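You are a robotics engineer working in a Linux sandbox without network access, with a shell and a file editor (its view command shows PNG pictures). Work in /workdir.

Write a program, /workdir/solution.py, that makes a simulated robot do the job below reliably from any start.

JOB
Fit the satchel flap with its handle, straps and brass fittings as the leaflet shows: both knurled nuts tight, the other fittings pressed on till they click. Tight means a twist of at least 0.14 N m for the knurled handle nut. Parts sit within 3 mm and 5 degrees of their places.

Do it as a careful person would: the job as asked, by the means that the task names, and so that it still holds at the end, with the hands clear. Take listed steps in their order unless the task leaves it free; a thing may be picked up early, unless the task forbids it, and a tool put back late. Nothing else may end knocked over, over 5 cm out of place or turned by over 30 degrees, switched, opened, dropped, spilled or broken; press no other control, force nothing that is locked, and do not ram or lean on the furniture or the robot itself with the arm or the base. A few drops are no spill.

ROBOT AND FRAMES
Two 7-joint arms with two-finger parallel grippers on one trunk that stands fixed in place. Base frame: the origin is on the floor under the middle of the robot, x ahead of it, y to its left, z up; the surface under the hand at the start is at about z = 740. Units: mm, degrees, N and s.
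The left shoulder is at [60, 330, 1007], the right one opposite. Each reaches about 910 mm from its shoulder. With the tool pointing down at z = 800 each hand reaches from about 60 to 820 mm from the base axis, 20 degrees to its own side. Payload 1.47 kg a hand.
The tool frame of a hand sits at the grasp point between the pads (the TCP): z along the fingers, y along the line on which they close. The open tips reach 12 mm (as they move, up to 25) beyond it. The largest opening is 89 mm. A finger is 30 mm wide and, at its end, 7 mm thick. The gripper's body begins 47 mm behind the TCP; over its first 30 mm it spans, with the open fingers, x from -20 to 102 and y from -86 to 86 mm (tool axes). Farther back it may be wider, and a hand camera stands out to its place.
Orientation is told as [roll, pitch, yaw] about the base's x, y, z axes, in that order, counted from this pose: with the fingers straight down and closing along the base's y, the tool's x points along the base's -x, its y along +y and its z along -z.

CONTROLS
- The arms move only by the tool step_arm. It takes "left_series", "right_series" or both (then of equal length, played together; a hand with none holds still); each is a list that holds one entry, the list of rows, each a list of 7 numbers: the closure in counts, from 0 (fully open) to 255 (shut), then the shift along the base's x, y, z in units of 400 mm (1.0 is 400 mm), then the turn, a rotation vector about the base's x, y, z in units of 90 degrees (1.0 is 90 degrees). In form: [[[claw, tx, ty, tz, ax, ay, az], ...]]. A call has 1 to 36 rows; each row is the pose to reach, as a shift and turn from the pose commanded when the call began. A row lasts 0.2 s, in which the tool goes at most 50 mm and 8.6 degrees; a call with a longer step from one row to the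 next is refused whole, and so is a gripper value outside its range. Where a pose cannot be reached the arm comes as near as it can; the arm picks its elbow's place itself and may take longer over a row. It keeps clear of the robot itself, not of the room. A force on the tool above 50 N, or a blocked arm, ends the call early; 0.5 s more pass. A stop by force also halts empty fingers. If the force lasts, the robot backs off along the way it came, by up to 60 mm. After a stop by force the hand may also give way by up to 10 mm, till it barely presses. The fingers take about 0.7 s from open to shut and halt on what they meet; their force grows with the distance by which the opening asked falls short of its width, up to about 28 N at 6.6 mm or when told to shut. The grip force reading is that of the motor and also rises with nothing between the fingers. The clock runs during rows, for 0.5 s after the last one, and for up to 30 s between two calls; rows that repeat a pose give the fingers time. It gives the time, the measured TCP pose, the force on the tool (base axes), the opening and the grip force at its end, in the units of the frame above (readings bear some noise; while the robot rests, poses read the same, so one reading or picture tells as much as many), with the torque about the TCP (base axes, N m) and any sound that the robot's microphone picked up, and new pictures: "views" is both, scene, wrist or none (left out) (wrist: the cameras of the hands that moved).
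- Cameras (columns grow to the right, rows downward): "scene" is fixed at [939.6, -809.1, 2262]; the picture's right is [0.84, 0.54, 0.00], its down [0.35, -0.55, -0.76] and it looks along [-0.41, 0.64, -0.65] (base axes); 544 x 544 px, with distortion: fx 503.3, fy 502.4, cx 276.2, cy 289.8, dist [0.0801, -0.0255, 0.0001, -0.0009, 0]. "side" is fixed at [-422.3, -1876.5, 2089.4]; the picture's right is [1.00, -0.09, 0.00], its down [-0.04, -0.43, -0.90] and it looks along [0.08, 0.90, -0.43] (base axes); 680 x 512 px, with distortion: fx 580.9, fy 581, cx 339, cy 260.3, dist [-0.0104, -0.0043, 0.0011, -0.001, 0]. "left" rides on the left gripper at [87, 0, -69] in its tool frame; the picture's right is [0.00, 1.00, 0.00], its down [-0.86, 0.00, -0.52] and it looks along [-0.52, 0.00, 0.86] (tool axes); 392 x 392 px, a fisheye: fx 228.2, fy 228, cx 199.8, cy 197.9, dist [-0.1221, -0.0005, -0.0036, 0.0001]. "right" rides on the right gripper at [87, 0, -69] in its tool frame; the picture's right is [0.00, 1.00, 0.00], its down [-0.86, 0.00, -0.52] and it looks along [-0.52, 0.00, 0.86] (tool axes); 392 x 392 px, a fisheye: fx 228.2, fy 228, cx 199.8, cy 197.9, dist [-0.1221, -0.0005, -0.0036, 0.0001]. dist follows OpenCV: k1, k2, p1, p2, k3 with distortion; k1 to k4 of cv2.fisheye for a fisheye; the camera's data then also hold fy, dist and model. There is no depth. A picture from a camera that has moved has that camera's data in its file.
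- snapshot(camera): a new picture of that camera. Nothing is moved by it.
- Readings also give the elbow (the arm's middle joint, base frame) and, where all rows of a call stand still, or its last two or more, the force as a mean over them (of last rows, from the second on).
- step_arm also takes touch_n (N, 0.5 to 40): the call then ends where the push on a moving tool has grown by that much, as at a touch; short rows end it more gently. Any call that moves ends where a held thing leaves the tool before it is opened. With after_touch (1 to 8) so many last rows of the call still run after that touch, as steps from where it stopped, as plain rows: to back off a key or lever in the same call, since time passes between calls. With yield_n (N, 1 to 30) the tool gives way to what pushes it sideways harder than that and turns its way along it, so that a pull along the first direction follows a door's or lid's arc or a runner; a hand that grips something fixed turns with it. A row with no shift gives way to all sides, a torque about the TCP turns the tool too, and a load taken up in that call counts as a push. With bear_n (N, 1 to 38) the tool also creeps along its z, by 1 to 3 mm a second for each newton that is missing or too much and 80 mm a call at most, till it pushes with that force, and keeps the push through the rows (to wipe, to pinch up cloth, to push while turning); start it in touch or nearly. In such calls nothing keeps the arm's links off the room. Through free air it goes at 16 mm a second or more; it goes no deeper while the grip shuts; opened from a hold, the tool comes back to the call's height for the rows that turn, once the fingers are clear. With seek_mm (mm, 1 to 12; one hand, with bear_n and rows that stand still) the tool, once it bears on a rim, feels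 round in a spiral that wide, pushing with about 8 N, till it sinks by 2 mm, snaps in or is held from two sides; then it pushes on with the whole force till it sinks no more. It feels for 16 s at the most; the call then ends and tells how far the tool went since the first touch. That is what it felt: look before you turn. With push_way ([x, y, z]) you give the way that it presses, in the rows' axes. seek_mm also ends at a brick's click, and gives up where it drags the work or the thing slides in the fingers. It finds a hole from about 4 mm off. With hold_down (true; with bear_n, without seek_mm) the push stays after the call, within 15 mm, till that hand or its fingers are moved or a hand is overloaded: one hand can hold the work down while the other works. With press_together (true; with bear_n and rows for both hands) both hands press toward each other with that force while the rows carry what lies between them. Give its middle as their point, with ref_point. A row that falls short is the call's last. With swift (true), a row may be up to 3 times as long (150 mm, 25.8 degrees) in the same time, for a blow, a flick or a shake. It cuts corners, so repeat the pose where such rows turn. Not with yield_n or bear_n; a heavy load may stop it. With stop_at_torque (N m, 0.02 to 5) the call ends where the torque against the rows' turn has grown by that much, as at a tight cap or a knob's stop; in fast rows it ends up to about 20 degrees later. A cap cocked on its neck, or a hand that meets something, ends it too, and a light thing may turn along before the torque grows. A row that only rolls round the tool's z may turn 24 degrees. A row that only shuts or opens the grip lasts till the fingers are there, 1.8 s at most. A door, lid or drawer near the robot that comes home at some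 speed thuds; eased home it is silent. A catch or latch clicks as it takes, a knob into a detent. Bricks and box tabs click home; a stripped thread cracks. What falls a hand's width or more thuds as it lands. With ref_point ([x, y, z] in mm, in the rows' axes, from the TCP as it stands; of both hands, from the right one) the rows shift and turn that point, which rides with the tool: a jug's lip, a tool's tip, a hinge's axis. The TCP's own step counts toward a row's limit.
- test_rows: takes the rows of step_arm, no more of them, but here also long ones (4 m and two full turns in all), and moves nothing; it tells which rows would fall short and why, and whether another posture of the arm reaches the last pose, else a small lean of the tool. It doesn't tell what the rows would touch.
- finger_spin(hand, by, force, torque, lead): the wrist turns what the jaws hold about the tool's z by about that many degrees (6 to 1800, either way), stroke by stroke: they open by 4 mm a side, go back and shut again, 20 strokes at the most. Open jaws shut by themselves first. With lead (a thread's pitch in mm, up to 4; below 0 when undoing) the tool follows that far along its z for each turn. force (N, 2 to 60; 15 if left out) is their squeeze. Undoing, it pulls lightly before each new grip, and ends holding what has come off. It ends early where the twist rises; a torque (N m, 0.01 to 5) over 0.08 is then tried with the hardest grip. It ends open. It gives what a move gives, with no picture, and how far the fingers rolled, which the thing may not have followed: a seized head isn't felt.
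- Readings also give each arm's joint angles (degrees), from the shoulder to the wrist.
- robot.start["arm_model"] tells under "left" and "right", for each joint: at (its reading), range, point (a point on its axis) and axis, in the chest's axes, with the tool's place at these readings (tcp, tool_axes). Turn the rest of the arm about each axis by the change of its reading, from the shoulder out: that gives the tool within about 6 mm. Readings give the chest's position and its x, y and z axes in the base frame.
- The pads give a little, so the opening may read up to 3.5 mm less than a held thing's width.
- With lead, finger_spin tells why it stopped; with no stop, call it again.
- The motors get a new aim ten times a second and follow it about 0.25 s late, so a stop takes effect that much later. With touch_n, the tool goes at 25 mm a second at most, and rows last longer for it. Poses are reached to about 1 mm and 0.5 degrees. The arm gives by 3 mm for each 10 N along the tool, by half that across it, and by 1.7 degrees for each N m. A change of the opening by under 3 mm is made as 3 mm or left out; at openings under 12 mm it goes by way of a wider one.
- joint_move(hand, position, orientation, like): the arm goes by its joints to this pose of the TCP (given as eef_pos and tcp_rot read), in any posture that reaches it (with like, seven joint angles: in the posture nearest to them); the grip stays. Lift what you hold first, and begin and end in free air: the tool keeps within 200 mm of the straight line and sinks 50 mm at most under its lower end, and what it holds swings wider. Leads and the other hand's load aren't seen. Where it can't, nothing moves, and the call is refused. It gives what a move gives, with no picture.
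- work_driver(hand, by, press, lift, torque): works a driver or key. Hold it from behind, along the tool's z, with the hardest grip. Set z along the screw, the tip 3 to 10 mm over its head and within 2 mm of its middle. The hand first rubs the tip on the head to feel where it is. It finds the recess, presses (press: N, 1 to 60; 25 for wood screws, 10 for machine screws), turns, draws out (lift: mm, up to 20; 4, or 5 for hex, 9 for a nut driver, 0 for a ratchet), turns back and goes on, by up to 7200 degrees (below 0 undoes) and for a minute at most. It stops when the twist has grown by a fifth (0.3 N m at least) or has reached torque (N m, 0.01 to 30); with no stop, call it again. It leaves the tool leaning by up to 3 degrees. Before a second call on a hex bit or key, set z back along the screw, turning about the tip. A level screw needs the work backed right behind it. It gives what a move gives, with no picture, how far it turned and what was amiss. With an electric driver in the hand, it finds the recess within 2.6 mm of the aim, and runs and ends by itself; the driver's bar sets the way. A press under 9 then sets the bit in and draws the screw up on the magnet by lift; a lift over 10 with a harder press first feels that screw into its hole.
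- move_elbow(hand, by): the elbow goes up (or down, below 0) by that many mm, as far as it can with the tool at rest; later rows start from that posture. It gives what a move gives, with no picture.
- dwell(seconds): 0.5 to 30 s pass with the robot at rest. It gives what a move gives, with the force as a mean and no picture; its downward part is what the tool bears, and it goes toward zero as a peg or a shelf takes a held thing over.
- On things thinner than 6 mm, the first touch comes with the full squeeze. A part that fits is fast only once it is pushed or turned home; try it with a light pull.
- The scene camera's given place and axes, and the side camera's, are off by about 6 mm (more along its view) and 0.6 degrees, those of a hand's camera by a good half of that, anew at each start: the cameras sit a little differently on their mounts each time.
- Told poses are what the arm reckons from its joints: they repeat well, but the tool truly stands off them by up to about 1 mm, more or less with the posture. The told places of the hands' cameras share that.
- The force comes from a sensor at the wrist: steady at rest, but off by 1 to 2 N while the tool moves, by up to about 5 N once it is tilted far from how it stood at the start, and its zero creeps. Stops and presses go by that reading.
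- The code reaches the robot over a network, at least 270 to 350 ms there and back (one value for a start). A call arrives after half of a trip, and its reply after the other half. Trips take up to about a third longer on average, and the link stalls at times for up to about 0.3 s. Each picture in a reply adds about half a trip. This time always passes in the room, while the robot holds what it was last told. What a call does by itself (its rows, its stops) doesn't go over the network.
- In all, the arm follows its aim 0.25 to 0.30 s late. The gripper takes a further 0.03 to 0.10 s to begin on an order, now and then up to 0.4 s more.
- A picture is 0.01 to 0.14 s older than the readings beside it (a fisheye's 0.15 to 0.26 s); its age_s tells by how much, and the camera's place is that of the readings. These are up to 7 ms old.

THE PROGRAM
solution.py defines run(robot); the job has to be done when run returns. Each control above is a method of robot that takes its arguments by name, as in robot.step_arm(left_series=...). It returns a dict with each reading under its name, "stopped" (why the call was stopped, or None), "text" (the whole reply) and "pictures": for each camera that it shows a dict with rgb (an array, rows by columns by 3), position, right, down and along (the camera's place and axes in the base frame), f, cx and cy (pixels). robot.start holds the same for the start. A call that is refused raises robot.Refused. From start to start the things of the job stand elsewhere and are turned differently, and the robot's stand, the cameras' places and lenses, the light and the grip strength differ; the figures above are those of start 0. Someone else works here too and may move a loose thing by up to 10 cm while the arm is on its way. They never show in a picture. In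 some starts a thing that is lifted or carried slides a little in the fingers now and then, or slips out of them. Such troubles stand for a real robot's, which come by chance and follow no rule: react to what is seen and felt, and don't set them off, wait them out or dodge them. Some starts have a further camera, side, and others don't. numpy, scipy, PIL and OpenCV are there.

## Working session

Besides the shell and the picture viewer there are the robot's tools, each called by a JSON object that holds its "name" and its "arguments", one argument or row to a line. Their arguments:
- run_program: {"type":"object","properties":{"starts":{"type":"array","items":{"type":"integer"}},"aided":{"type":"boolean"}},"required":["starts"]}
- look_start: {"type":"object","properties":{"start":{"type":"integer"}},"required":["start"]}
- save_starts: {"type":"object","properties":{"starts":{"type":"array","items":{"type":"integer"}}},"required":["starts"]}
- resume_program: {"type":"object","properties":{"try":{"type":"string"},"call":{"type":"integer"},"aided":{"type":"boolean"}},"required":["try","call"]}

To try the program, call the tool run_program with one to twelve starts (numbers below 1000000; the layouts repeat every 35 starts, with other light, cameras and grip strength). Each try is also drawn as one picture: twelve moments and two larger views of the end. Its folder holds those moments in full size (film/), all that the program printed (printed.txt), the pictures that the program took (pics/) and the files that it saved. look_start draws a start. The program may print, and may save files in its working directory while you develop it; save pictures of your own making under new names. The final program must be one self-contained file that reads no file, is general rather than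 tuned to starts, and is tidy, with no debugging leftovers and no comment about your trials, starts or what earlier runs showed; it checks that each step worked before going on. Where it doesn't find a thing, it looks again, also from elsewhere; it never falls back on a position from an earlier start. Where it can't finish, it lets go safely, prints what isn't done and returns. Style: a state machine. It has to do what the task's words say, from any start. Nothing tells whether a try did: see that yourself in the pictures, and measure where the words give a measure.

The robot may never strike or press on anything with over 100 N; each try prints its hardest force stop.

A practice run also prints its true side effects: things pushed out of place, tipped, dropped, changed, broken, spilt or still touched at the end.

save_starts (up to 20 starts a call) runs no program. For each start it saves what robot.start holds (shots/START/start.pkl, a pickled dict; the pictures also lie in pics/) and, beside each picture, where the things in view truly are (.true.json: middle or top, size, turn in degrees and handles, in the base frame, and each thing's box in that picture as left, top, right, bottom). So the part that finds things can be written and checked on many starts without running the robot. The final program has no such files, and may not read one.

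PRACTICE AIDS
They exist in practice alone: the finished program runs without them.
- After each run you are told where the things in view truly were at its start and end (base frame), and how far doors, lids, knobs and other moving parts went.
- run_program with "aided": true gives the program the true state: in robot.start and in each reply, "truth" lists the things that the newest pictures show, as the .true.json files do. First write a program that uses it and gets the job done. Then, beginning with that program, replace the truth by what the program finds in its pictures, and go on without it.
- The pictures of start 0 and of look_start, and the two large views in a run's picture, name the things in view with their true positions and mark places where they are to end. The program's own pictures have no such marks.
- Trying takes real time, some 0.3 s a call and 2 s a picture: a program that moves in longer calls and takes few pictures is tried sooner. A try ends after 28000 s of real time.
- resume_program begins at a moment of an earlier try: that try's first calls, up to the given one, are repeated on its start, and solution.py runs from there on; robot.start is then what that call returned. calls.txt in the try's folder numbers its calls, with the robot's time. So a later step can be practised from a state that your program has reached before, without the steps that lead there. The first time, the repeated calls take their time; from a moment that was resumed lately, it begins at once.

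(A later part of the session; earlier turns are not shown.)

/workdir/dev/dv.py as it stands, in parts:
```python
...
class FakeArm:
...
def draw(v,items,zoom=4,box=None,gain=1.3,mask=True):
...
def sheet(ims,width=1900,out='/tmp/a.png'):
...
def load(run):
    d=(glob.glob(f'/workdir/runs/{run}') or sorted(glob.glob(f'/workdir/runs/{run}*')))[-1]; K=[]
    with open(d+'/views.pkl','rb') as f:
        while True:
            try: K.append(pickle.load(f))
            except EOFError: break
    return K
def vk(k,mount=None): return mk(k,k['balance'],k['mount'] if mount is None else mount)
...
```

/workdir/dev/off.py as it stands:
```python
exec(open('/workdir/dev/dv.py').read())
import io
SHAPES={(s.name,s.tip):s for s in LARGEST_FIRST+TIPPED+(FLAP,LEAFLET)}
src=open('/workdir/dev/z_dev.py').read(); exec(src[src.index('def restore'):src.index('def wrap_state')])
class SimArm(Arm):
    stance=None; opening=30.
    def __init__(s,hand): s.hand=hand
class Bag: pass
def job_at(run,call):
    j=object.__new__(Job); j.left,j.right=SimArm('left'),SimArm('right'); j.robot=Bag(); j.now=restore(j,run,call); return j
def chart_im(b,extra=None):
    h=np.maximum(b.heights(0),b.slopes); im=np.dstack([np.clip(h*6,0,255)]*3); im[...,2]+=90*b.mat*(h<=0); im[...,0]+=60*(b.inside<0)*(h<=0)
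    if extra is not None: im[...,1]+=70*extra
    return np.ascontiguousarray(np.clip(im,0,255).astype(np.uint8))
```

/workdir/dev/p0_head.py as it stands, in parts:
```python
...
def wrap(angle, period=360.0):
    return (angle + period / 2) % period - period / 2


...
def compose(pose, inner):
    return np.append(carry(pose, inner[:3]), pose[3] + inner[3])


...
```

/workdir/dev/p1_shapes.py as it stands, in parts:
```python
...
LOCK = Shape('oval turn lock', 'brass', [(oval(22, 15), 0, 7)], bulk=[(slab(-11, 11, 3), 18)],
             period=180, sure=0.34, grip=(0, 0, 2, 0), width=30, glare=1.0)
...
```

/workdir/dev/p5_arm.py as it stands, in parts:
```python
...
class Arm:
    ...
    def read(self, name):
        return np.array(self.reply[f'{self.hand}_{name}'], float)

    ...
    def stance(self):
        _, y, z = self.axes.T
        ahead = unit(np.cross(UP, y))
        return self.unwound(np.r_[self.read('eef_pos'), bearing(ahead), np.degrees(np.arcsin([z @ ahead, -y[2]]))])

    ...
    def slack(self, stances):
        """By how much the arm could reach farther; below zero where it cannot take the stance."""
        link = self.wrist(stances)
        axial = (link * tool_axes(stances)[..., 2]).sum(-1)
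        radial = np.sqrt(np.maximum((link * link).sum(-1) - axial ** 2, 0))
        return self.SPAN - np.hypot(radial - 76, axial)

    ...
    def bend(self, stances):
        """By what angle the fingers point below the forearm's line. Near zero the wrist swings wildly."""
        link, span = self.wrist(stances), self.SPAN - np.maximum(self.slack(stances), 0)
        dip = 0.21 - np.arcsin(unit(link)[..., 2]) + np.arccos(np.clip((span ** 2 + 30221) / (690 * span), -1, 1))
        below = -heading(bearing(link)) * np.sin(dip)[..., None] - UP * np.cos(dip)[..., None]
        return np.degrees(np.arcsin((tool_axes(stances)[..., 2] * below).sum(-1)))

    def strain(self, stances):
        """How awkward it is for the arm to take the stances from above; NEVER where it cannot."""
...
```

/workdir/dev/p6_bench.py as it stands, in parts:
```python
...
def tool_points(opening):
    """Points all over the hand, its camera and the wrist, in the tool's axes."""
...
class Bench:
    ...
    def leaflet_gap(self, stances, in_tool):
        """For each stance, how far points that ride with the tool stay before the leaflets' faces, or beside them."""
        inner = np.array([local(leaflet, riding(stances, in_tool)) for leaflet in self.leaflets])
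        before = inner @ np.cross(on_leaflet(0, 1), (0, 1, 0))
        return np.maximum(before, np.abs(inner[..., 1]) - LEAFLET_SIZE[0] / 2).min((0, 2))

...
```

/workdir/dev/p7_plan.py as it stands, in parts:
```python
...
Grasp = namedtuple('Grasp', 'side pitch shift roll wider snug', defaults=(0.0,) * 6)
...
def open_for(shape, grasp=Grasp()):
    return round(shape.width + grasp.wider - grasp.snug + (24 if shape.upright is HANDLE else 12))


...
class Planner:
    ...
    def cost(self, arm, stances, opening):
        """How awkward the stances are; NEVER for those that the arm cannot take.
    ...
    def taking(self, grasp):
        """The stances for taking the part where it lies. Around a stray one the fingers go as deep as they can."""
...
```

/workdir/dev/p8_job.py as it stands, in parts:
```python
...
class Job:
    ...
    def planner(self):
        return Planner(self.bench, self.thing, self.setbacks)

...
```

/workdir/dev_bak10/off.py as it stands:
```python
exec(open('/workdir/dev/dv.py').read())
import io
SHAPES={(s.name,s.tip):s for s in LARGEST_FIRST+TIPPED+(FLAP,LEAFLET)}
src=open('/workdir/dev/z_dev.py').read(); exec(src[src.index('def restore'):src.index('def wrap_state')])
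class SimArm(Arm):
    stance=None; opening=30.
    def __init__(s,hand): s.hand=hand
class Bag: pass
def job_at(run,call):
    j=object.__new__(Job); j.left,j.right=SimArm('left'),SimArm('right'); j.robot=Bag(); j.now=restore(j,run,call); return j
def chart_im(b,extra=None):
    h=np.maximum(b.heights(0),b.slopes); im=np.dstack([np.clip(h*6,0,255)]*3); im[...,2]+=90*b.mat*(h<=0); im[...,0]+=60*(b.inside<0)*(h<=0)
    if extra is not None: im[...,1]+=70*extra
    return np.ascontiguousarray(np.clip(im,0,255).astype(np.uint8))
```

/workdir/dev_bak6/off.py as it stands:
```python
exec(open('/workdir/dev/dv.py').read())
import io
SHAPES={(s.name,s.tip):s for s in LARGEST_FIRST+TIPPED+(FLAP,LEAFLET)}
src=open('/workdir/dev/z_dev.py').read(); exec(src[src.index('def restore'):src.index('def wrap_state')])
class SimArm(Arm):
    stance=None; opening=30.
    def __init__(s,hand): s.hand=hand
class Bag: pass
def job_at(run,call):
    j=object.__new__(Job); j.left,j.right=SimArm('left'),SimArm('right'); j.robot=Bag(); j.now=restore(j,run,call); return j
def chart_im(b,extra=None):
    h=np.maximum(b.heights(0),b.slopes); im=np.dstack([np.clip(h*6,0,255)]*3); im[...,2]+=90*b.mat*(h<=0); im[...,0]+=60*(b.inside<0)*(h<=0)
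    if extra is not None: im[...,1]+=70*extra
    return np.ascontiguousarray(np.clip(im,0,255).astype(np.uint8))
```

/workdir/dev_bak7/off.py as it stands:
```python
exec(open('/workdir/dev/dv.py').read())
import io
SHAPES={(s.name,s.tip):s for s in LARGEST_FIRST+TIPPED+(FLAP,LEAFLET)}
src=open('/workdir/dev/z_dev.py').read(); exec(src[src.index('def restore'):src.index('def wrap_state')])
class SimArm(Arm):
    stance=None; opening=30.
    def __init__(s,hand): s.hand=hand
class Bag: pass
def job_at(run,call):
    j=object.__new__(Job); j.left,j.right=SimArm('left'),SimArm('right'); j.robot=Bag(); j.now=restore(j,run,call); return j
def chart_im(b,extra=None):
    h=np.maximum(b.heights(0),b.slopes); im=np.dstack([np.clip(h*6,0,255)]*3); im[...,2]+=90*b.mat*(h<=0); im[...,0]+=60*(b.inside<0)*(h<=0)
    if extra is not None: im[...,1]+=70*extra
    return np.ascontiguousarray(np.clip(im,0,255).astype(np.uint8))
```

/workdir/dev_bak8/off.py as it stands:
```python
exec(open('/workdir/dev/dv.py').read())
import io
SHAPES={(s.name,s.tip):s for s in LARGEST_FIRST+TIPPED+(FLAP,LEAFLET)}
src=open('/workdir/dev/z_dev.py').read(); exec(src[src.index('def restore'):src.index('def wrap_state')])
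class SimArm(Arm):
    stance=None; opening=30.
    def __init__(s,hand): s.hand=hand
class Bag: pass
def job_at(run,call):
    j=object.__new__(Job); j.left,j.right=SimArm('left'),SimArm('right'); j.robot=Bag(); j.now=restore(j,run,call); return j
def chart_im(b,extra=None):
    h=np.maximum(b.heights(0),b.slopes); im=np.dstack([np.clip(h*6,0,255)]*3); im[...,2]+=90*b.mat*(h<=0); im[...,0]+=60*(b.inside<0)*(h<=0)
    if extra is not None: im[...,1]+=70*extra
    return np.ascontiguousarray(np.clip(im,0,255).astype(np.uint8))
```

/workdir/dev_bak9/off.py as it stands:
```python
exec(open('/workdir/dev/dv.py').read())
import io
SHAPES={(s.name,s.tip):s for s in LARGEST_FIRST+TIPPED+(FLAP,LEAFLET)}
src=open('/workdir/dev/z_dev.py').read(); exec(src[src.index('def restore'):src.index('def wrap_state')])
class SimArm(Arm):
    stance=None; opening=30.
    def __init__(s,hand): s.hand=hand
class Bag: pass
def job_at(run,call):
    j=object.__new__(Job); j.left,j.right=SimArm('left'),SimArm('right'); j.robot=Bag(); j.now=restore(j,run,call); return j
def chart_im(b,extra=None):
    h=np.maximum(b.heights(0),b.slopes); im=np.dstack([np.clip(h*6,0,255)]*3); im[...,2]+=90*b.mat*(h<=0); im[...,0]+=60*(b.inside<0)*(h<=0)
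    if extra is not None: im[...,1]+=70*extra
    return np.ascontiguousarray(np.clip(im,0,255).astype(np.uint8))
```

```bash
cd /workdir; cut -c1-250 runs/065_start3013/log.txt | grep -v '^  view [0-9]*$' | head -150
```

```text
PREPARE call 0 t 0 real 0 
SURVEY call 2 t 8 real 10 
CALIBRATE call 12 t 37 real 54 
  mount [-1.03  4.42  5.21  0.14  0.03  0.2 ] [662.6 236.2 740.  266.8] 683
LIST_PARTS call 20 t 60 real 84 
  parts bar(622,485,754):0.42 handle(462,350,740):0.46 strap(624,605,754):0.49 strap(623,546,754):0.44 tab(671,-16,754):0.53 tab(674,-77,754):0.47 frame(539,32,740):0.65 lock(812,-71,740):0.48 keeper(697,-142,740):0.56 keeper(550,-143,740):0.55 nut(6
CHOOSE call 20 t 60 real 411 
APPROACH call 20 t 60 real 411 handle bar
  seen 
  move 1 left 0.0 0.0 0.0 0.0 0.0 0.0  [733. 232. 745. 267.] [622.  484.6 754.   -0.2] J [ -2.  30. -16.]
PICK call 24 t 101 real 447 handle bar
  grip 28.1 [ 0.1  0.3 -0.5  0.2  0.1 -0.2]
ALIGN call 26 t 106 real 455 handle bar
   ! 28 ['stopped in row 10 (left hand): the held thing left the tool; the commanded pose is now the measured one']
   TROUBLE Trouble('the part slipped out of the fingers')
RECOVER call 28 t 111 real 465 handle bar
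SEARCH call 31 t 115 real 471 handle bar
  seen [(0, [532.0, 485.0, 740.0, -0.0], np.float64(0.43)), (0, [577.0, 485.0, 754.0, -0.0], np.float64(0.23))]
APPROACH call 33 t 118 real 481 handle bar
  seen [(0, [532.0, 484.0, 740.0, -1.0], np.float64(0.28)), (0, [535.0, 484.0, 740.0, -1.0], np.float64(0.26)), (0, [579.0, 485.0, 754.0, -0.0], np.float64(0.31))]
  seen [(0, [582.0, 485.0, 754.0, -0.0], np.float64(0.23)), (0, [532.0, 485.0, 740.0, -1.0], np.float64(0.33))]
  seen [(0, [532.0, 484.0, 740.0, -1.0], np.float64(0.27)), (0, [536.0, 484.0, 740.0, -1.0], np.float64(0.26)), (0, [579.0, 485.0, 754.0, -0.0], np.float64(0.3))]
  seen [(0, [582.0, 485.0, 754.0, -0.0], np.float64(0.23)), (0, [531.0, 485.0, 740.0, -1.0], np.float64(0.33))]
   TROUBLE Trouble('the handle bar does not stay where it is seen')
RECOVER call 41 t 147 real 535 handle bar
SEARCH call 43 t 153 real 542 handle bar
  seen [(0, [532.0, 483.0, 740.0, -1.0], np.float64(0.41)), (0, [532.0, 483.0, 740.0, 179.0], np.float64(0.4)), (0, [576.0, 485.0, 754.0, 179.0], np.float64(0.22))]
APPROACH call 45 t 156 real 549 handle bar
  seen [(0, [532.0, 485.0, 740.0, -1.0], np.float64(0.28)), (0, [534.0, 485.0, 740.0, 179.0], np.float64(0.28)), (0, [579.0, 485.0, 754.0, -0.0], np.float64(0.29))]
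  seen [(0, [581.0, 485.0, 754.0, -0.0], np.float64(0.23)), (0, [531.0, 484.0, 740.0, -1.0], np.float64(0.33)), (0, [555.0, 485.0, 754.0, -0.0], np.float64(0.3))]
  seen [(0, [532.0, 484.0, 740.0, -1.0], np.float64(0.28)), (0, [536.0, 484.0, 740.0, -1.0], np.float64(0.25)), (0, [578.0, 485.0, 754.0, -0.0], np.float64(0.3))]
  seen [(0, [581.0, 485.0, 754.0, -0.0], np.float64(0.23)), (0, [532.0, 484.0, 740.0, 179.0], np.float64(0.33)), (0, [581.0, 485.0, 754.0, -0.0], np.float64(0.23))]
   TROUBLE Trouble('the handle bar does not stay where it is seen')
RECOVER call 53 t 180 real 597 handle bar
SEARCH call 55 t 186 real 604 handle bar
  seen [(0, [532.0, 483.0, 740.0, -1.0], np.float64(0.41)), (0, [532.0, 483.0, 740.0, 179.0], np.float64(0.41)), (0, [577.0, 485.0, 754.0, 179.0], np.float64(0.23))]
APPROACH call 57 t 189 real 611 handle bar
  seen [(0, [535.0, 485.0, 740.0, -1.0], np.float64(0.28)), (0, [535.0, 485.0, 740.0, 179.0], np.float64(0.28)), (0, [579.0, 485.0, 754.0, -0.0], np.float64(0.3))]
  seen [(0, [582.0, 485.0, 754.0, -0.0], np.float64(0.22)), (0, [530.0, 485.0, 740.0, 179.0], np.float64(0.3))]
  move 2 left 0.0 0.0 0.0 0.0 0.0 0.0 ferry0 tip0 [450. 132. 740.  80.] [581.8 485.3 754.   -0.3] J [ -3.  23. -15.]
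PICK call 61 t 202 real 639 handle bar
  grip 28.1 [-0.   0.   0.6 -0.1  0.2  0. ]
SET_DOWN call 63 t 211 real 649 handle bar
   TROUBLE Trouble('the left arm fell short of its aim')
RECOVER call 67 t 221 real 675 handle bar
SET_DOWN call 69 t 224 real 681 handle bar
  down [477.6  89.6 783.9  99.8  -0.1  -0.1] [-0.3 -0.6  0.7] 28.1
APPROACH call 74 t 233 real 701 handle bar
  seen 
  seen 
  move 24 left 180.0 0.0 0.0 0.0 0.0 0.0  [733. 232. 745. 447.] [479.1  74.3 740.  100.6] J [29. 16.  3.]
PICK call 80 t 248 real 726 handle bar
  grip 27.6 [ 0.1 -0.4  0.3  0.1 -0.1  0.1]
ALIGN call 82 t 254 real 735 handle bar
  flap [662.4 236.2 740.  266.7] 66
held handle bar [ 1.41  2.52  0.   -1.1 ] 0.24
SEAT call 85 t 262 real 756 handle bar
lower [ 1.   0.2 10.9 -0.   0.1 -0.1] [-0.1 -0.1  0.1] [-0.2  1. ]
VERIFY call 88 t 267 real 766 handle bar
  flap [662.7 236.  740.  266.7] 131
verify handle bar [-1.5  0.4  0.   0.1] 0.23
   TROUBLE Trouble('the handle bar does not sit at its place')
RECOVER call 91 t 271 real 775 handle bar
SEARCH call 93 t 275 real 780 handle bar
  seen 
APPROACH call 95 t 280 real 789 handle bar
  seen [(0, [713.0, 202.0, 747.0, -274.0], np.float64(0.42)), (0, [713.0, 202.0, 747.0, 86.0], np.float64(0.42))]
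  move 15 left 180.0 0.0 22.0 0.0 0.0 0.0 ferry0 tip0 [478. 188. 740.  80.] [ 713.   202.4  747.  -273.6] J [ 9. 48.  6.]
PICK call 97 t 288 real 802 handle bar
  grip 28.1 [ 0.2 -0.1  0.6  0.2 -0.1 -0. ]
  weight 0.2
SET_DOWN call 100 t 296 real 816 handle bar
   TROUBLE Trouble('the left arm fell short of its aim')
RECOVER call 103 t 302 real 831 handle bar
SET_DOWN call 105 t 305 real 837 handle bar
  down [481.4 224.3 783.8  80.   -0.1  -0.2] [-0.3 -0.8  1.3] 28.1
APPROACH call 112 t 322 real 876 handle bar
  seen 
   TROUBLE Trouble('the handle bar is not where it was')
RECOVER call 116 t 333 real 893 handle bar
SEARCH call 118 t 339 real 901 handle bar
  seen 
APPROACH call 120 t 344 real 911 handle bar
  seen 
   TROUBLE Trouble('the handle bar is not where it was')
RECOVER call 122 t 352 real 923 handle bar
SURVEY call 124 t 357 real 929 handle bar
CALIBRATE call 138 t 394 real 986 
  mount [-0.99  4.5   4.96  0.11  0.03  0.13] [662.6 236.3 740.  266.9] 673
LIST_PARTS call 146 t 417 real 1015 
  parts bar(664,635,740):0.27 handle(596,584,740):0.22 strap(623,545,754):0.45 tab(671,-16,754):0.50 tab(674,-76,754):0.48 frame(539,33,740):0.64 lock(812,-71,740):0.46 keeper(696,-142,740):0.60 keeper(550,-143,740):0.57 nut(699,53,740):0.55 nut(486,
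CHOOSE call 146 t 417 real 1076 
APPROACH call 146 t 417 real 1076 handle bar
  seen 
   TROUBLE Trouble('the handle bar is not where it was')
RECOVER call 151 t 460 real 1107 handle bar
SEARCH call 153 t 465 real 1112 handle bar
  seen 
  seen 
  seen 
SURVEY call 159 t 480 real 1135 handle bar
CALIBRATE call 171 t 516 real 1184 
  mount [-1.25  4.76  5.22  0.19  0.08  0.18] [662.7 236.4 740.  266.8] 674
LIST_PARTS call 179 t 538 real 1208 
  parts bar(664,635,740):0.23 strap(624,605,754):0.49 strap(624,545,754):0.45 tab(674,-77,754):0.51 tab(671,-16,754):0.50 frame(540,33,740):0.64 lock(812,-72,740):0.49 keeper(696,-142,740):0.58 keeper(550,-143,740):0.57 nut(486,-160,740):0.56 nut(699
CHOOSE call 179 t 538 real 1269 
APPROACH call 179 t 538 real 1269 handle bar
  seen 
   TROUBLE Trouble('the handle bar is not where it was')
RECOVER call 184 t 582 real 1305 handle bar
SEARCH call 186 t 586 real 1310 handle bar
  seen 
  seen 
APPROACH call 190 t 595 real 1324 handle bar
  seen 
   TROUBLE Trouble('the handle bar is not where it was')
RECOVER call 192 t 601 real 1332 handle bar
SEARCH call 194 t 605 real 1336 handle bar
  seen 
  seen [(0, [659.0, 631.0, 754.0, 0.0], np.float64(0.27)), (0, [663.0, 635.0, 740.0, 1.0], np.float64(0.22)), (0, [659.0, 631.0, 754.0, 0.0], np.float64(0.26))]
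APPROACH call 198 t 614 real 1350 handle bar
  seen 
   TROUBLE Trouble('the handle bar is not where it was')
RECOVER call 200 t 621 real 1360 handle bar
SURVEY call 202 t 626 real 1363 handle bar
CALIBRATE call 214 t 660 real 1397 
  mount [-1.18  4.76  5.07  0.18  0.07  0.13] [662.6 236.2 740.  266.9] 658
LIST_PARTS call 222 t 682 real 1417 
  parts bar(782,346,740):0.19 strap(624,606,754):0.50 strap(623,545,754):0.48 tab(671,-16,754):0.51 tab(674,-76,754):0.48 frame(540,33,740):0.65 lock(812,-71,740):0.51 keeper(550,-143,740):0.57 keeper(696,-142,740):0.54 nut(699,53,740):0.55 nut(486,-
CHOOSE call 222 t 682 real 1485 
APPROACH call 222 t 682 real 1485 handle bar
   TROUBLE Trouble('the handle bar is out of reach')
RECOVER call 222 t 682 real 1485 handle bar
SEARCH call 224 t 715 real 1506 handle bar
  seen 
  seen 
  seen 
SURVEY call 232 t 736 real 1530 handle bar
CALIBRATE call 244 t 769 real 1565 
  mount [-1.19  4.58  5.1   0.16  0.06  0.17] [662.6 236.  740.  266.8] 681
LIST_PARTS call 252 t 791 real 1587 
  parts bar(781,339,740):0.20 handle(581,625,740):0.21 strap(623,546,754):0.48 tab(671,-16,754):0.51 tab(674,-76,754):0.49 frame(539,32,740):0.66 lock(812,-70,740):0.47 keeper(697,-142,740):0.60 keeper(551,-143,740):0.57 nut(700,52,740):0.59 nut(486,
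CHOOSE call 252 t 791 real 1647 
APPROACH call 252 t 791 real 1647 handle bar
   TROUBLE Trouble('the handle bar is out of reach')
RECOVER call 252 t 791 real 1647 handle bar
SEARCH call 254 t 824 real 1670 handle bar
  seen 
  seen 
  seen 
```

```bash
cd /workdir; cat > /tmp/g6.py <<'E'
import sys
exec(open('/workdir/dev/off.py').read())
K=load(sys.argv[1]); ims=[]
for i in map(int,sys.argv[2:]):
    k=K[i]; v=vk(k)
    sh=SHAPES[(k['thing'][0],k['thing'][2])] if k['thing'] else None
    pose=k['thing'][1] if sh else None
    if k['hold'] is not None: pose=compose(FakeArm(k,0,0).stance[:4],k['hold'])
    im=draw(v,[(sh,pose)] if sh else [],zoom=2,mask=False); im=cv2.resize(im,(470,470),interpolation=cv2.INTER_AREA)
    cv2.putText(im,f"{i} {k['state']} {k['call']}",(5,20),0,.6,(255,255,0),2); ims.append(im)
sheet(ims)
E
python3 - <<'E'
exec(open('/workdir/dev/off.py').read())
K=load('065_start3013')
print([(i,k['state'],k['call']) for i,k in enumerate(K) if k['call']<125 and i>13])
E
```

```text
[(14, 'approach', 24), (15, 'search', 33), (16, 'approach', 35), (17, 'approach', 37), (18, 'approach', 39), (19, 'approach', 41), (20, 'search', 45), (21, 'approach', 47), (22, 'approach', 49), (23, 'approach', 51), (24, 'approach', 53), (25, 'search', 57), (26, 'approach', 59), (27, 'approach', 61), (28, 'approach', 78), (29, 'approach', 80), (30, 'align', 85), (31, 'verify', 91), (32, 'search', 95), (33, 'approach', 97), (34, 'approach', 116), (35, 'search', 120), (36, 'approach', 122)]
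```

```bash
cd /workdir; python3 /tmp/g6.py 065_start3013 15 16 17 27 28 29 30 31 32 33 34 35
```

```text
(no output)
```

View /tmp/a.png

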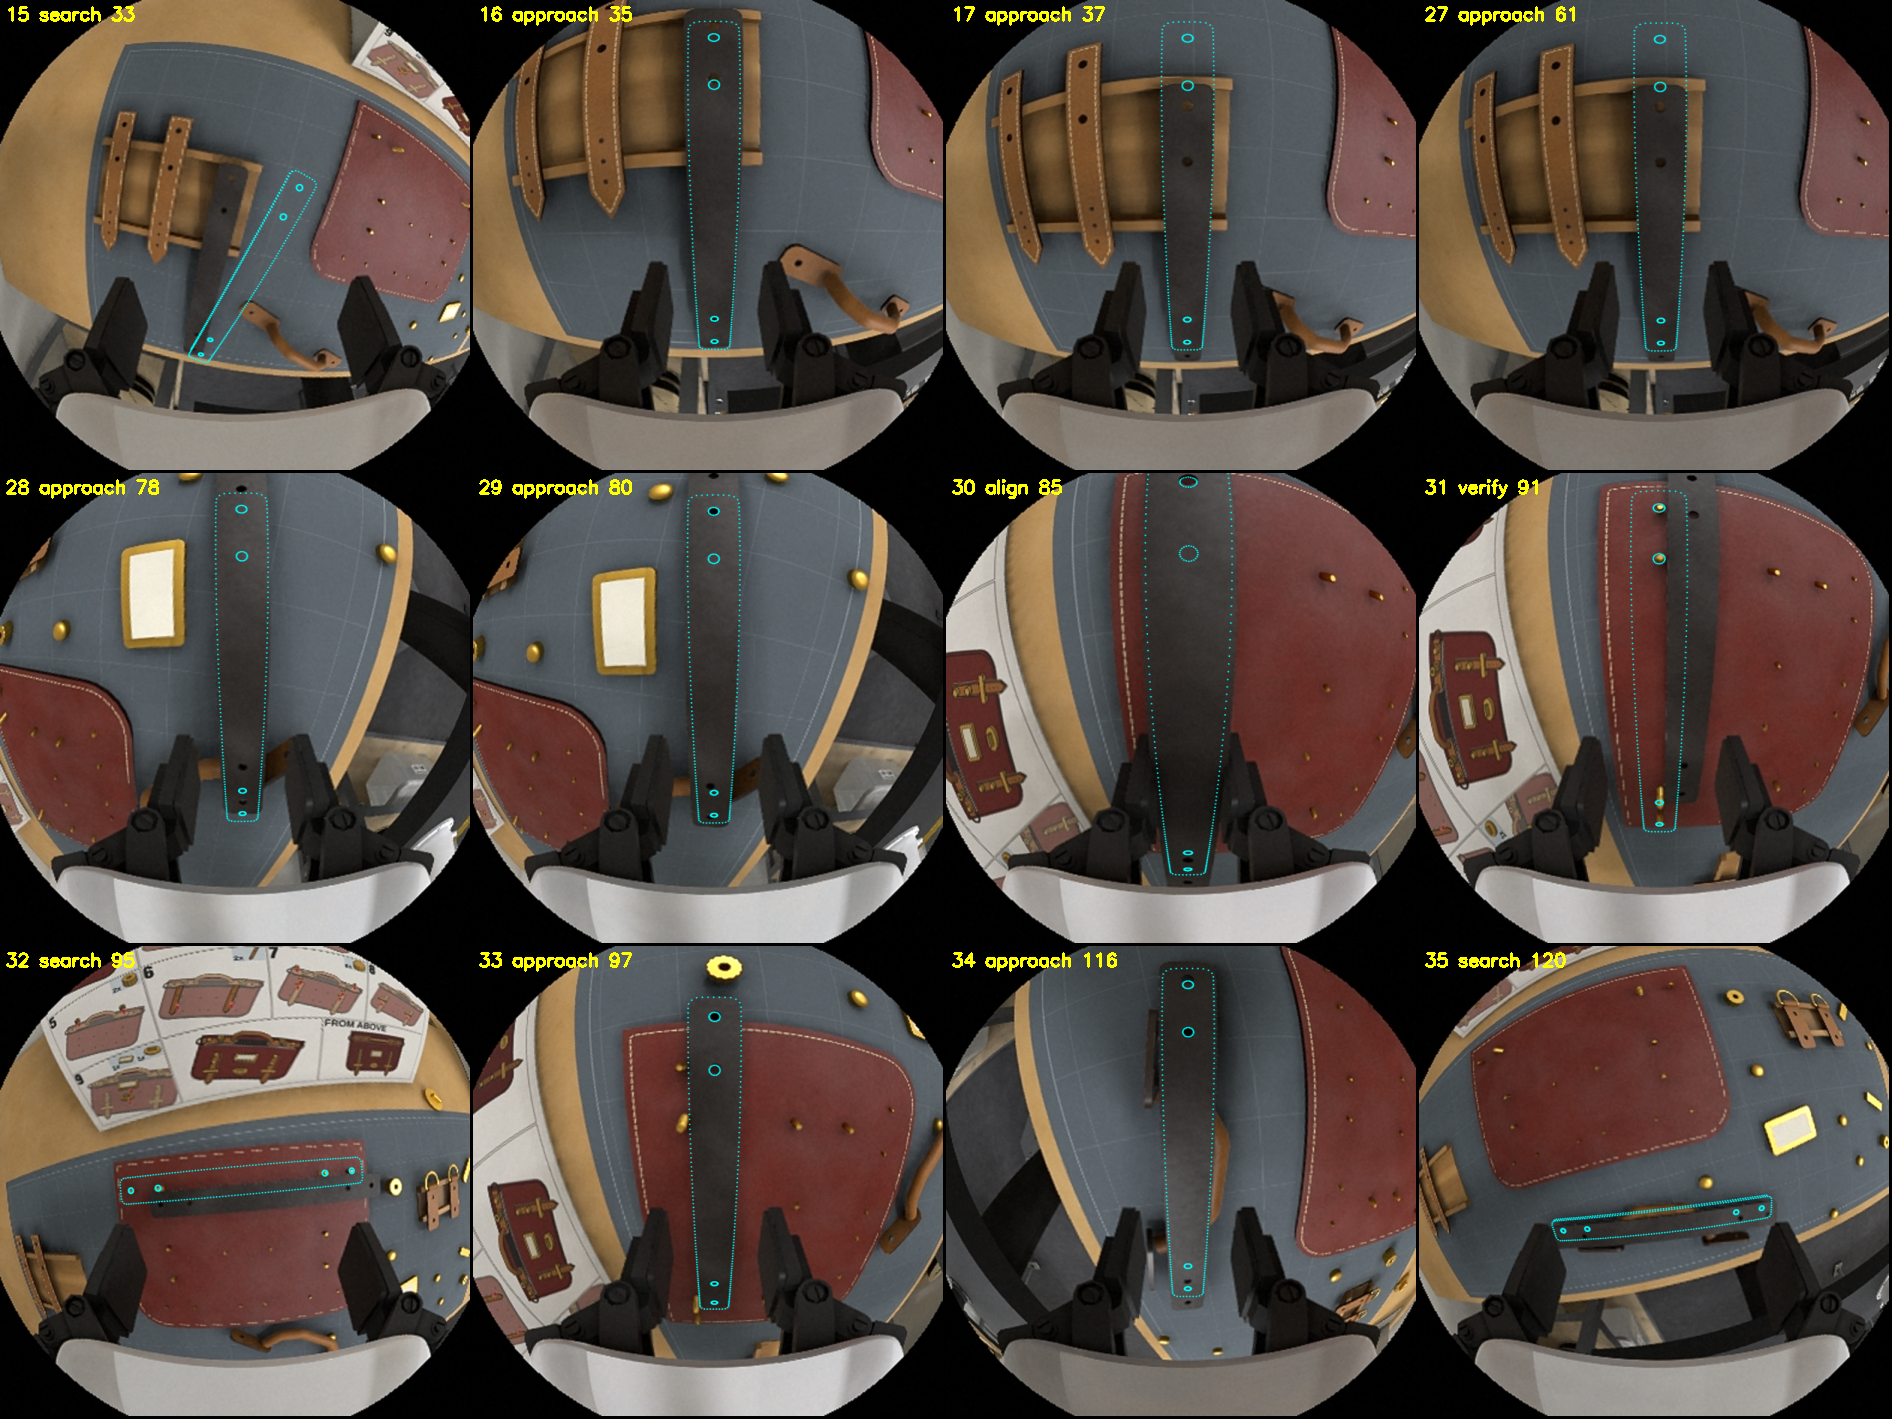

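```bash
cd /workdir; grep -n -B12 -A25 "out of reach" runs/065_start3003/log.txt | cut -c1-200 | grep -v 'view [0-9]*$'; echo =====; grep -B22 -A32 "did not click" runs/065_start61/log.txt | cut -c1-200| grep -v 'view [0-9]*$'; echo; grep -h "held handle bar" runs/0[456]*/log.txt | awk '{print $NF}' | sort -n | tr '\n' ' '
```

```text
406-SNAP call 436 t 1023 real 1903 name card frame
407-  bear 7 [654.5 227.5 771.8 -97.3  -0.    0.1] [-1.1  0.1  7.3] False
408-   ! 438 ['heard: snap']
409-  bear 14 [653.9 227.9 770.7 -97.3  -0.    0.2] [-2.8  1.1 14.5] True
410-  bear 1 [654.  227.9 770.7 -97.3  -0.    0.1] [ 0.3  0.  -0.3] True
411-press True 0.0
412-VERIFY call 440 t 1030 real 1925 name card frame
414-  flap [659.  226.5 740.  262.7] 112
415-verify name card frame [-0.6 -0.   0.  -0.1] 0.65
416-CHOOSE call 443 t 1035 real 1930 name card frame
417-APPROACH call 443 t 1035 real 1930 oval turn lock
418:   TROUBLE Trouble('the oval turn lock is out of reach')
419-RECOVER call 443 t 1035 real 1930 oval turn lock
420-SEARCH call 445 t 1038 real 1933 oval turn lock
422-  seen [(0, [853.0, -198.0, 740.0, 50.0], np.float64(0.47)), (0, [853.0, -198.0, 740.0, 50.0], np.float64(0.47))]
423-APPROACH call 447 t 1044 real 1939 oval turn lock
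425-  seen [(0, [853.0, -196.0, 740.0, 51.0], np.float64(0.55)), (0, [853.0, -196.0, 740.0, 51.0], np.float64(0.55))]
426-  move 110 right 270.0 49.0 0.0 0.0 14.0 0.0 ferry49 tip0 [609. -62. 740.  40.] [ 852.8 -195.6  740.    50.8] J [ 28.  62. -12.]
427-PICK call 452 t 1060 real 1953 oval turn lock
428-  grip 44.1 [-0.1  1.1  0.1 -0.1 -0.1 -0.1]
429-SET_DOWN call 454 t 1066 real 1957 oval turn lock
430-  down [604.9 -54.9 768.6 -49.9  49.2   0.1] [-0.7  0.5  0.2] 44.1
431-APPROACH call 459 t 1077 real 1970 oval turn lock
433-  seen 
434-  move 6 left 0.0 0.0 0.0 0.0 0.0 0.0  [588. 236. 745. 263.] [609.8 -64.  740.   40. ] J [38. 50. -4.]
435-PICK call 465 t 1093 real 1989 oval turn lock
436-  grip 30.0 [-0.   0.4  0.2 -0.4 -0.1  0.1]
437-ALIGN call 467 t 1099 real 1994 oval turn lock
439-  flap [658.7 226.6 740.  262.6] 54
440-held oval turn lock [ 0.3  -0.24  0.    0.  ] 0.54
441-SEAT call 471 t 1112 real 2019 oval turn lock
442-lower [ 0.5  1.1  1.4  0.1 -0.   0.1] [ 0.2 -0.2  0.1] [-1.2  0.3]
443-SNAP call 473 t 1116 real 2025 oval turn lock
=====
  flap [586.4 337.3 740.  267.3] 42
verify rivet cap [ 0.2 -1.9  0.   0. ] 0.5
CHOOSE call 282 t 682 real 1515 rivet cap
APPROACH call 282 t 682 real 1515 rivet cap
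  seen 
  move 23 left 45.0 15.0 0.0 0.0 0.0 0.0  [662. 452. 753. 402.] [450.  156.3 740.    0. ] J [39.  3. -8.]
PICK call 285 t 690 real 1521 rivet cap
  grip 13.7 [ 0.2  0.5 -0.3  0.   0.  -0.2]
ALIGN call 287 t 695 real 1526 rivet cap
  flap [585.7 337.  740.  267.4] 36
held rivet cap [-2.14  0.07  0.    0.  ] 0.45
SEAT call 290 t 705 real 1539 rivet cap
lower [-0.  -1.6  3.   0.  -0.1 -0. ] [-0.4 -0.9  0. ] [-1.6 -0.1]
SNAP call 292 t 709 real 1546 rivet cap
  bear 7 [661.4 455.5 781.3  87.2  14.8  -0.3] [-1.4 -1.8  7.1] False
  bear 14 [661.8 455.3 781.   87.1  15.   -0.3] [-3.1 -3.4 15.8] False
  bear 21 [662.3 455.3 781.   87.1  15.1  -0.5] [-3.4 -3.2 22.7] False
  bear 28 [662.4 455.3 781.   87.1  15.2  -0.8] [-2.6 -1.1 23.8] False
  bear 1 [661.6 456.1 782.1  87.3  14.8  -0.1] [ 0.3 -1.9  2.4] False
press False -0.1
   TROUBLE Trouble('the rivet cap did not click')
RECOVER call 298 t 720 real 1580 rivet cap
VERIFY call 300 t 723 real 1582 rivet cap
  flap [585.7 337.9 740.  267.3] 64
verify rivet cap [-0.1 -0.1  1.8  0. ] 0.54
  grip 13.9 [-0.   0.4 -0.2 -0.1 -0.1 -0. ]
SNAP call 305 t 733 real 1591 rivet cap
  bear 7 [661.6 455.6 783.5  87.2  15.   -0.4] [-0.9 -0.2  7.8] False
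   ! 307 ['heard: snap']
  bear 14 [661.5 455.5 782.6  87.2  15.   -0.6] [-2.5 -0.6 12.8] True
  bear 1 [661.7 455.5 782.5  87.2  15.   -0.2] [2.2 0.8 1.6] True
press True -1.3
VERIFY call 309 t 740 real 1608 rivet cap
  flap [585.9 337.7 740.  267.4] 53
verify rivet cap [ 0.2 -0.6  0.   0. ] 0.54
CHOOSE call 312 t 744 real 1614 rivet cap
APPROACH call 312 t 744 real 1614 rivet cap
  seen 
  move 5 left 330.0 0.0 0.0 0.0 0.0 0.0  [587. 253. 749. 387.] [449.5 120.6 740.    0. ] J [20.  8.  8.]
PICK call 315 t 752 real 1622 rivet cap
  grip 0.0 [-0.1 -0.2  0.1  0.2  0.1  0.2]
   TROUBLE Trouble('the fingers did not close on the rivet cap')
RECOVER call 317 t 757 real 1626 rivet cap
SEARCH call 319 t 760 real 1629 rivet cap
  seen 
APPROACH call 321 t 764 real 1632 rivet cap
  move 5 left 330.0 0.0 0.0 0.0 0.0 0.0  [587. 253. 749. 387.] [442.1 189.2 740.    0. ] J [20. -2.  9.]
INSPECT call 321 t 764 real 1632 rivet cap

0.24 0.36 0.36 0.37 0.38 0.38 0.38 0.39 0.39 0.39 0.39 0.4 0.4 0.4 0.4 0.4 0.4 0.4 0.4 0.41 0.41 0.41 0.41 0.42 0.42 0.42 0.42 0.42 0.42 0.42 0.42 0.42 0.42 0.43 0.43 0.43 0.43 0.43 0.43 0.43 0.43 0.44 0.44 0.44 0.44 0.44 0.44 0.45 0.45 0.45 0.45 0.45 0.46 0.46 0.46 0.46 0.46 0.46 0.47 
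```

```bash
cd /workdir; cat > /tmp/g7.py <<'E'
exec(open('/workdir/dev/off.py').read())
j=job_at('065_start3003',443); b=j.bench; th=j.thing; print(th.pose,b.leaflets)
p=j.planner()
for arm in (j.left,j.right):
  for wider,off in ((0,0),(14,90)):
   for d in (-20,-10,0,10,20):
    row=[]
    for pitch in (28,35,42,49,55):
        g=Grasp(LOCK.sides+off+d,pitch,wider=wider); st=p.taking(g); op=open_for(LOCK,g)
        s=arm.strain(st); c=p.cost(arm,st,op); lf=b.leaflet_gap(st,tool_points(op)); k=np.argmax(arm.slack(st))
        row.append((int(wrap(st[k,3])),pitch,int(arm.slack(st)[k]),int(arm.bend(st)[k]),int(lf[k]),int(min(c[k],999))))
    if max(r[2] for r in row)>-10: print(arm.hand,wider,d,row)
E
python3 /tmp/g7.py; for n in "pointed strap" "ring tab" "rolled handle"; do grep -h "held $n" runs/0[456]*/log.txt | awk '{print $NF}' | sort -n | head -12| tr '\n' ' '; echo; done; cat runs/056_start28/printed.txt
```

```text
[ 853.77 -196.97  740.     38.23] [array([ 773.34, -483.17,  740.  ,    0.  ]), array([806.34, 272.83, 740.  ,   2.  ])]
right 0 -20 [(18, 28, 18, 36, 0, 364), (18, 35, 38, 21, -2, 999), (18, 42, 54, 9, -3, 999), (18, 49, 65, -1, -3, 999), (18, 55, 71, -10, -5, 999)]
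right 0 -10 [(28, 28, 13, 38, -7, 999), (28, 35, 33, 24, -7, 999), (28, 42, 49, 12, -10, 999), (28, 49, 60, 1, -12, 999), (28, 55, 67, -7, -14, 999)]
right 0 0 [(38, 28, 6, 43, -11, 999), (38, 35, 24, 28, -15, 999), (38, 42, 39, 16, -18, 999), (38, 49, 51, 6, -19, 999), (38, 55, 58, -1, -20, 999)]
right 0 10 [(48, 28, -4, 51, -15, 999), (48, 35, 11, 35, -22, 999), (48, 42, 25, 23, -23, 999), (48, 49, 35, 13, -26, 999), (48, 55, 42, 6, -30, 999)]
right 0 20 [(58, 28, -18, 52, -21, 999), (58, 35, -4, 45, -28, 999), (58, 42, 5, 32, -30, 999), (58, 49, 14, 23, -35, 999), (58, 55, 19, 15, -39, 999)]
right 14 10 [(-41, 28, -22, 53, 17, 999), (-41, 35, -10, 45, 26, 999), (-41, 42, 0, 38, 30, 999), (-41, 49, 7, 26, 33, 8), (-41, 55, 11, 18, 37, 7)]
right 14 20 [(-31, 28, -8, 51, 16, 999), (-31, 35, 7, 37, 19, 7), (-31, 42, 19, 25, 22, 0), (-31, 49, 29, 16, 25, 7), (-31, 55, 35, 8, 28, 16)]
0.52 0.53 0.53 0.53 0.53 0.53 0.53 0.54 0.54 0.55 0.55 0.55 
0.41 0.44 0.47 0.47 0.47 0.48 0.48 0.48 0.48 0.49 0.49 0.49 
0.36 0.39 0.39 0.39 0.39 0.39 0.4 0.4 0.4 0.41 0.41 0.41 
align: the part slipped out of the fingers
align: the part slipped out of the fingers
recover: the part slipped out of the fingers
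align: the part slipped out of the fingers
```

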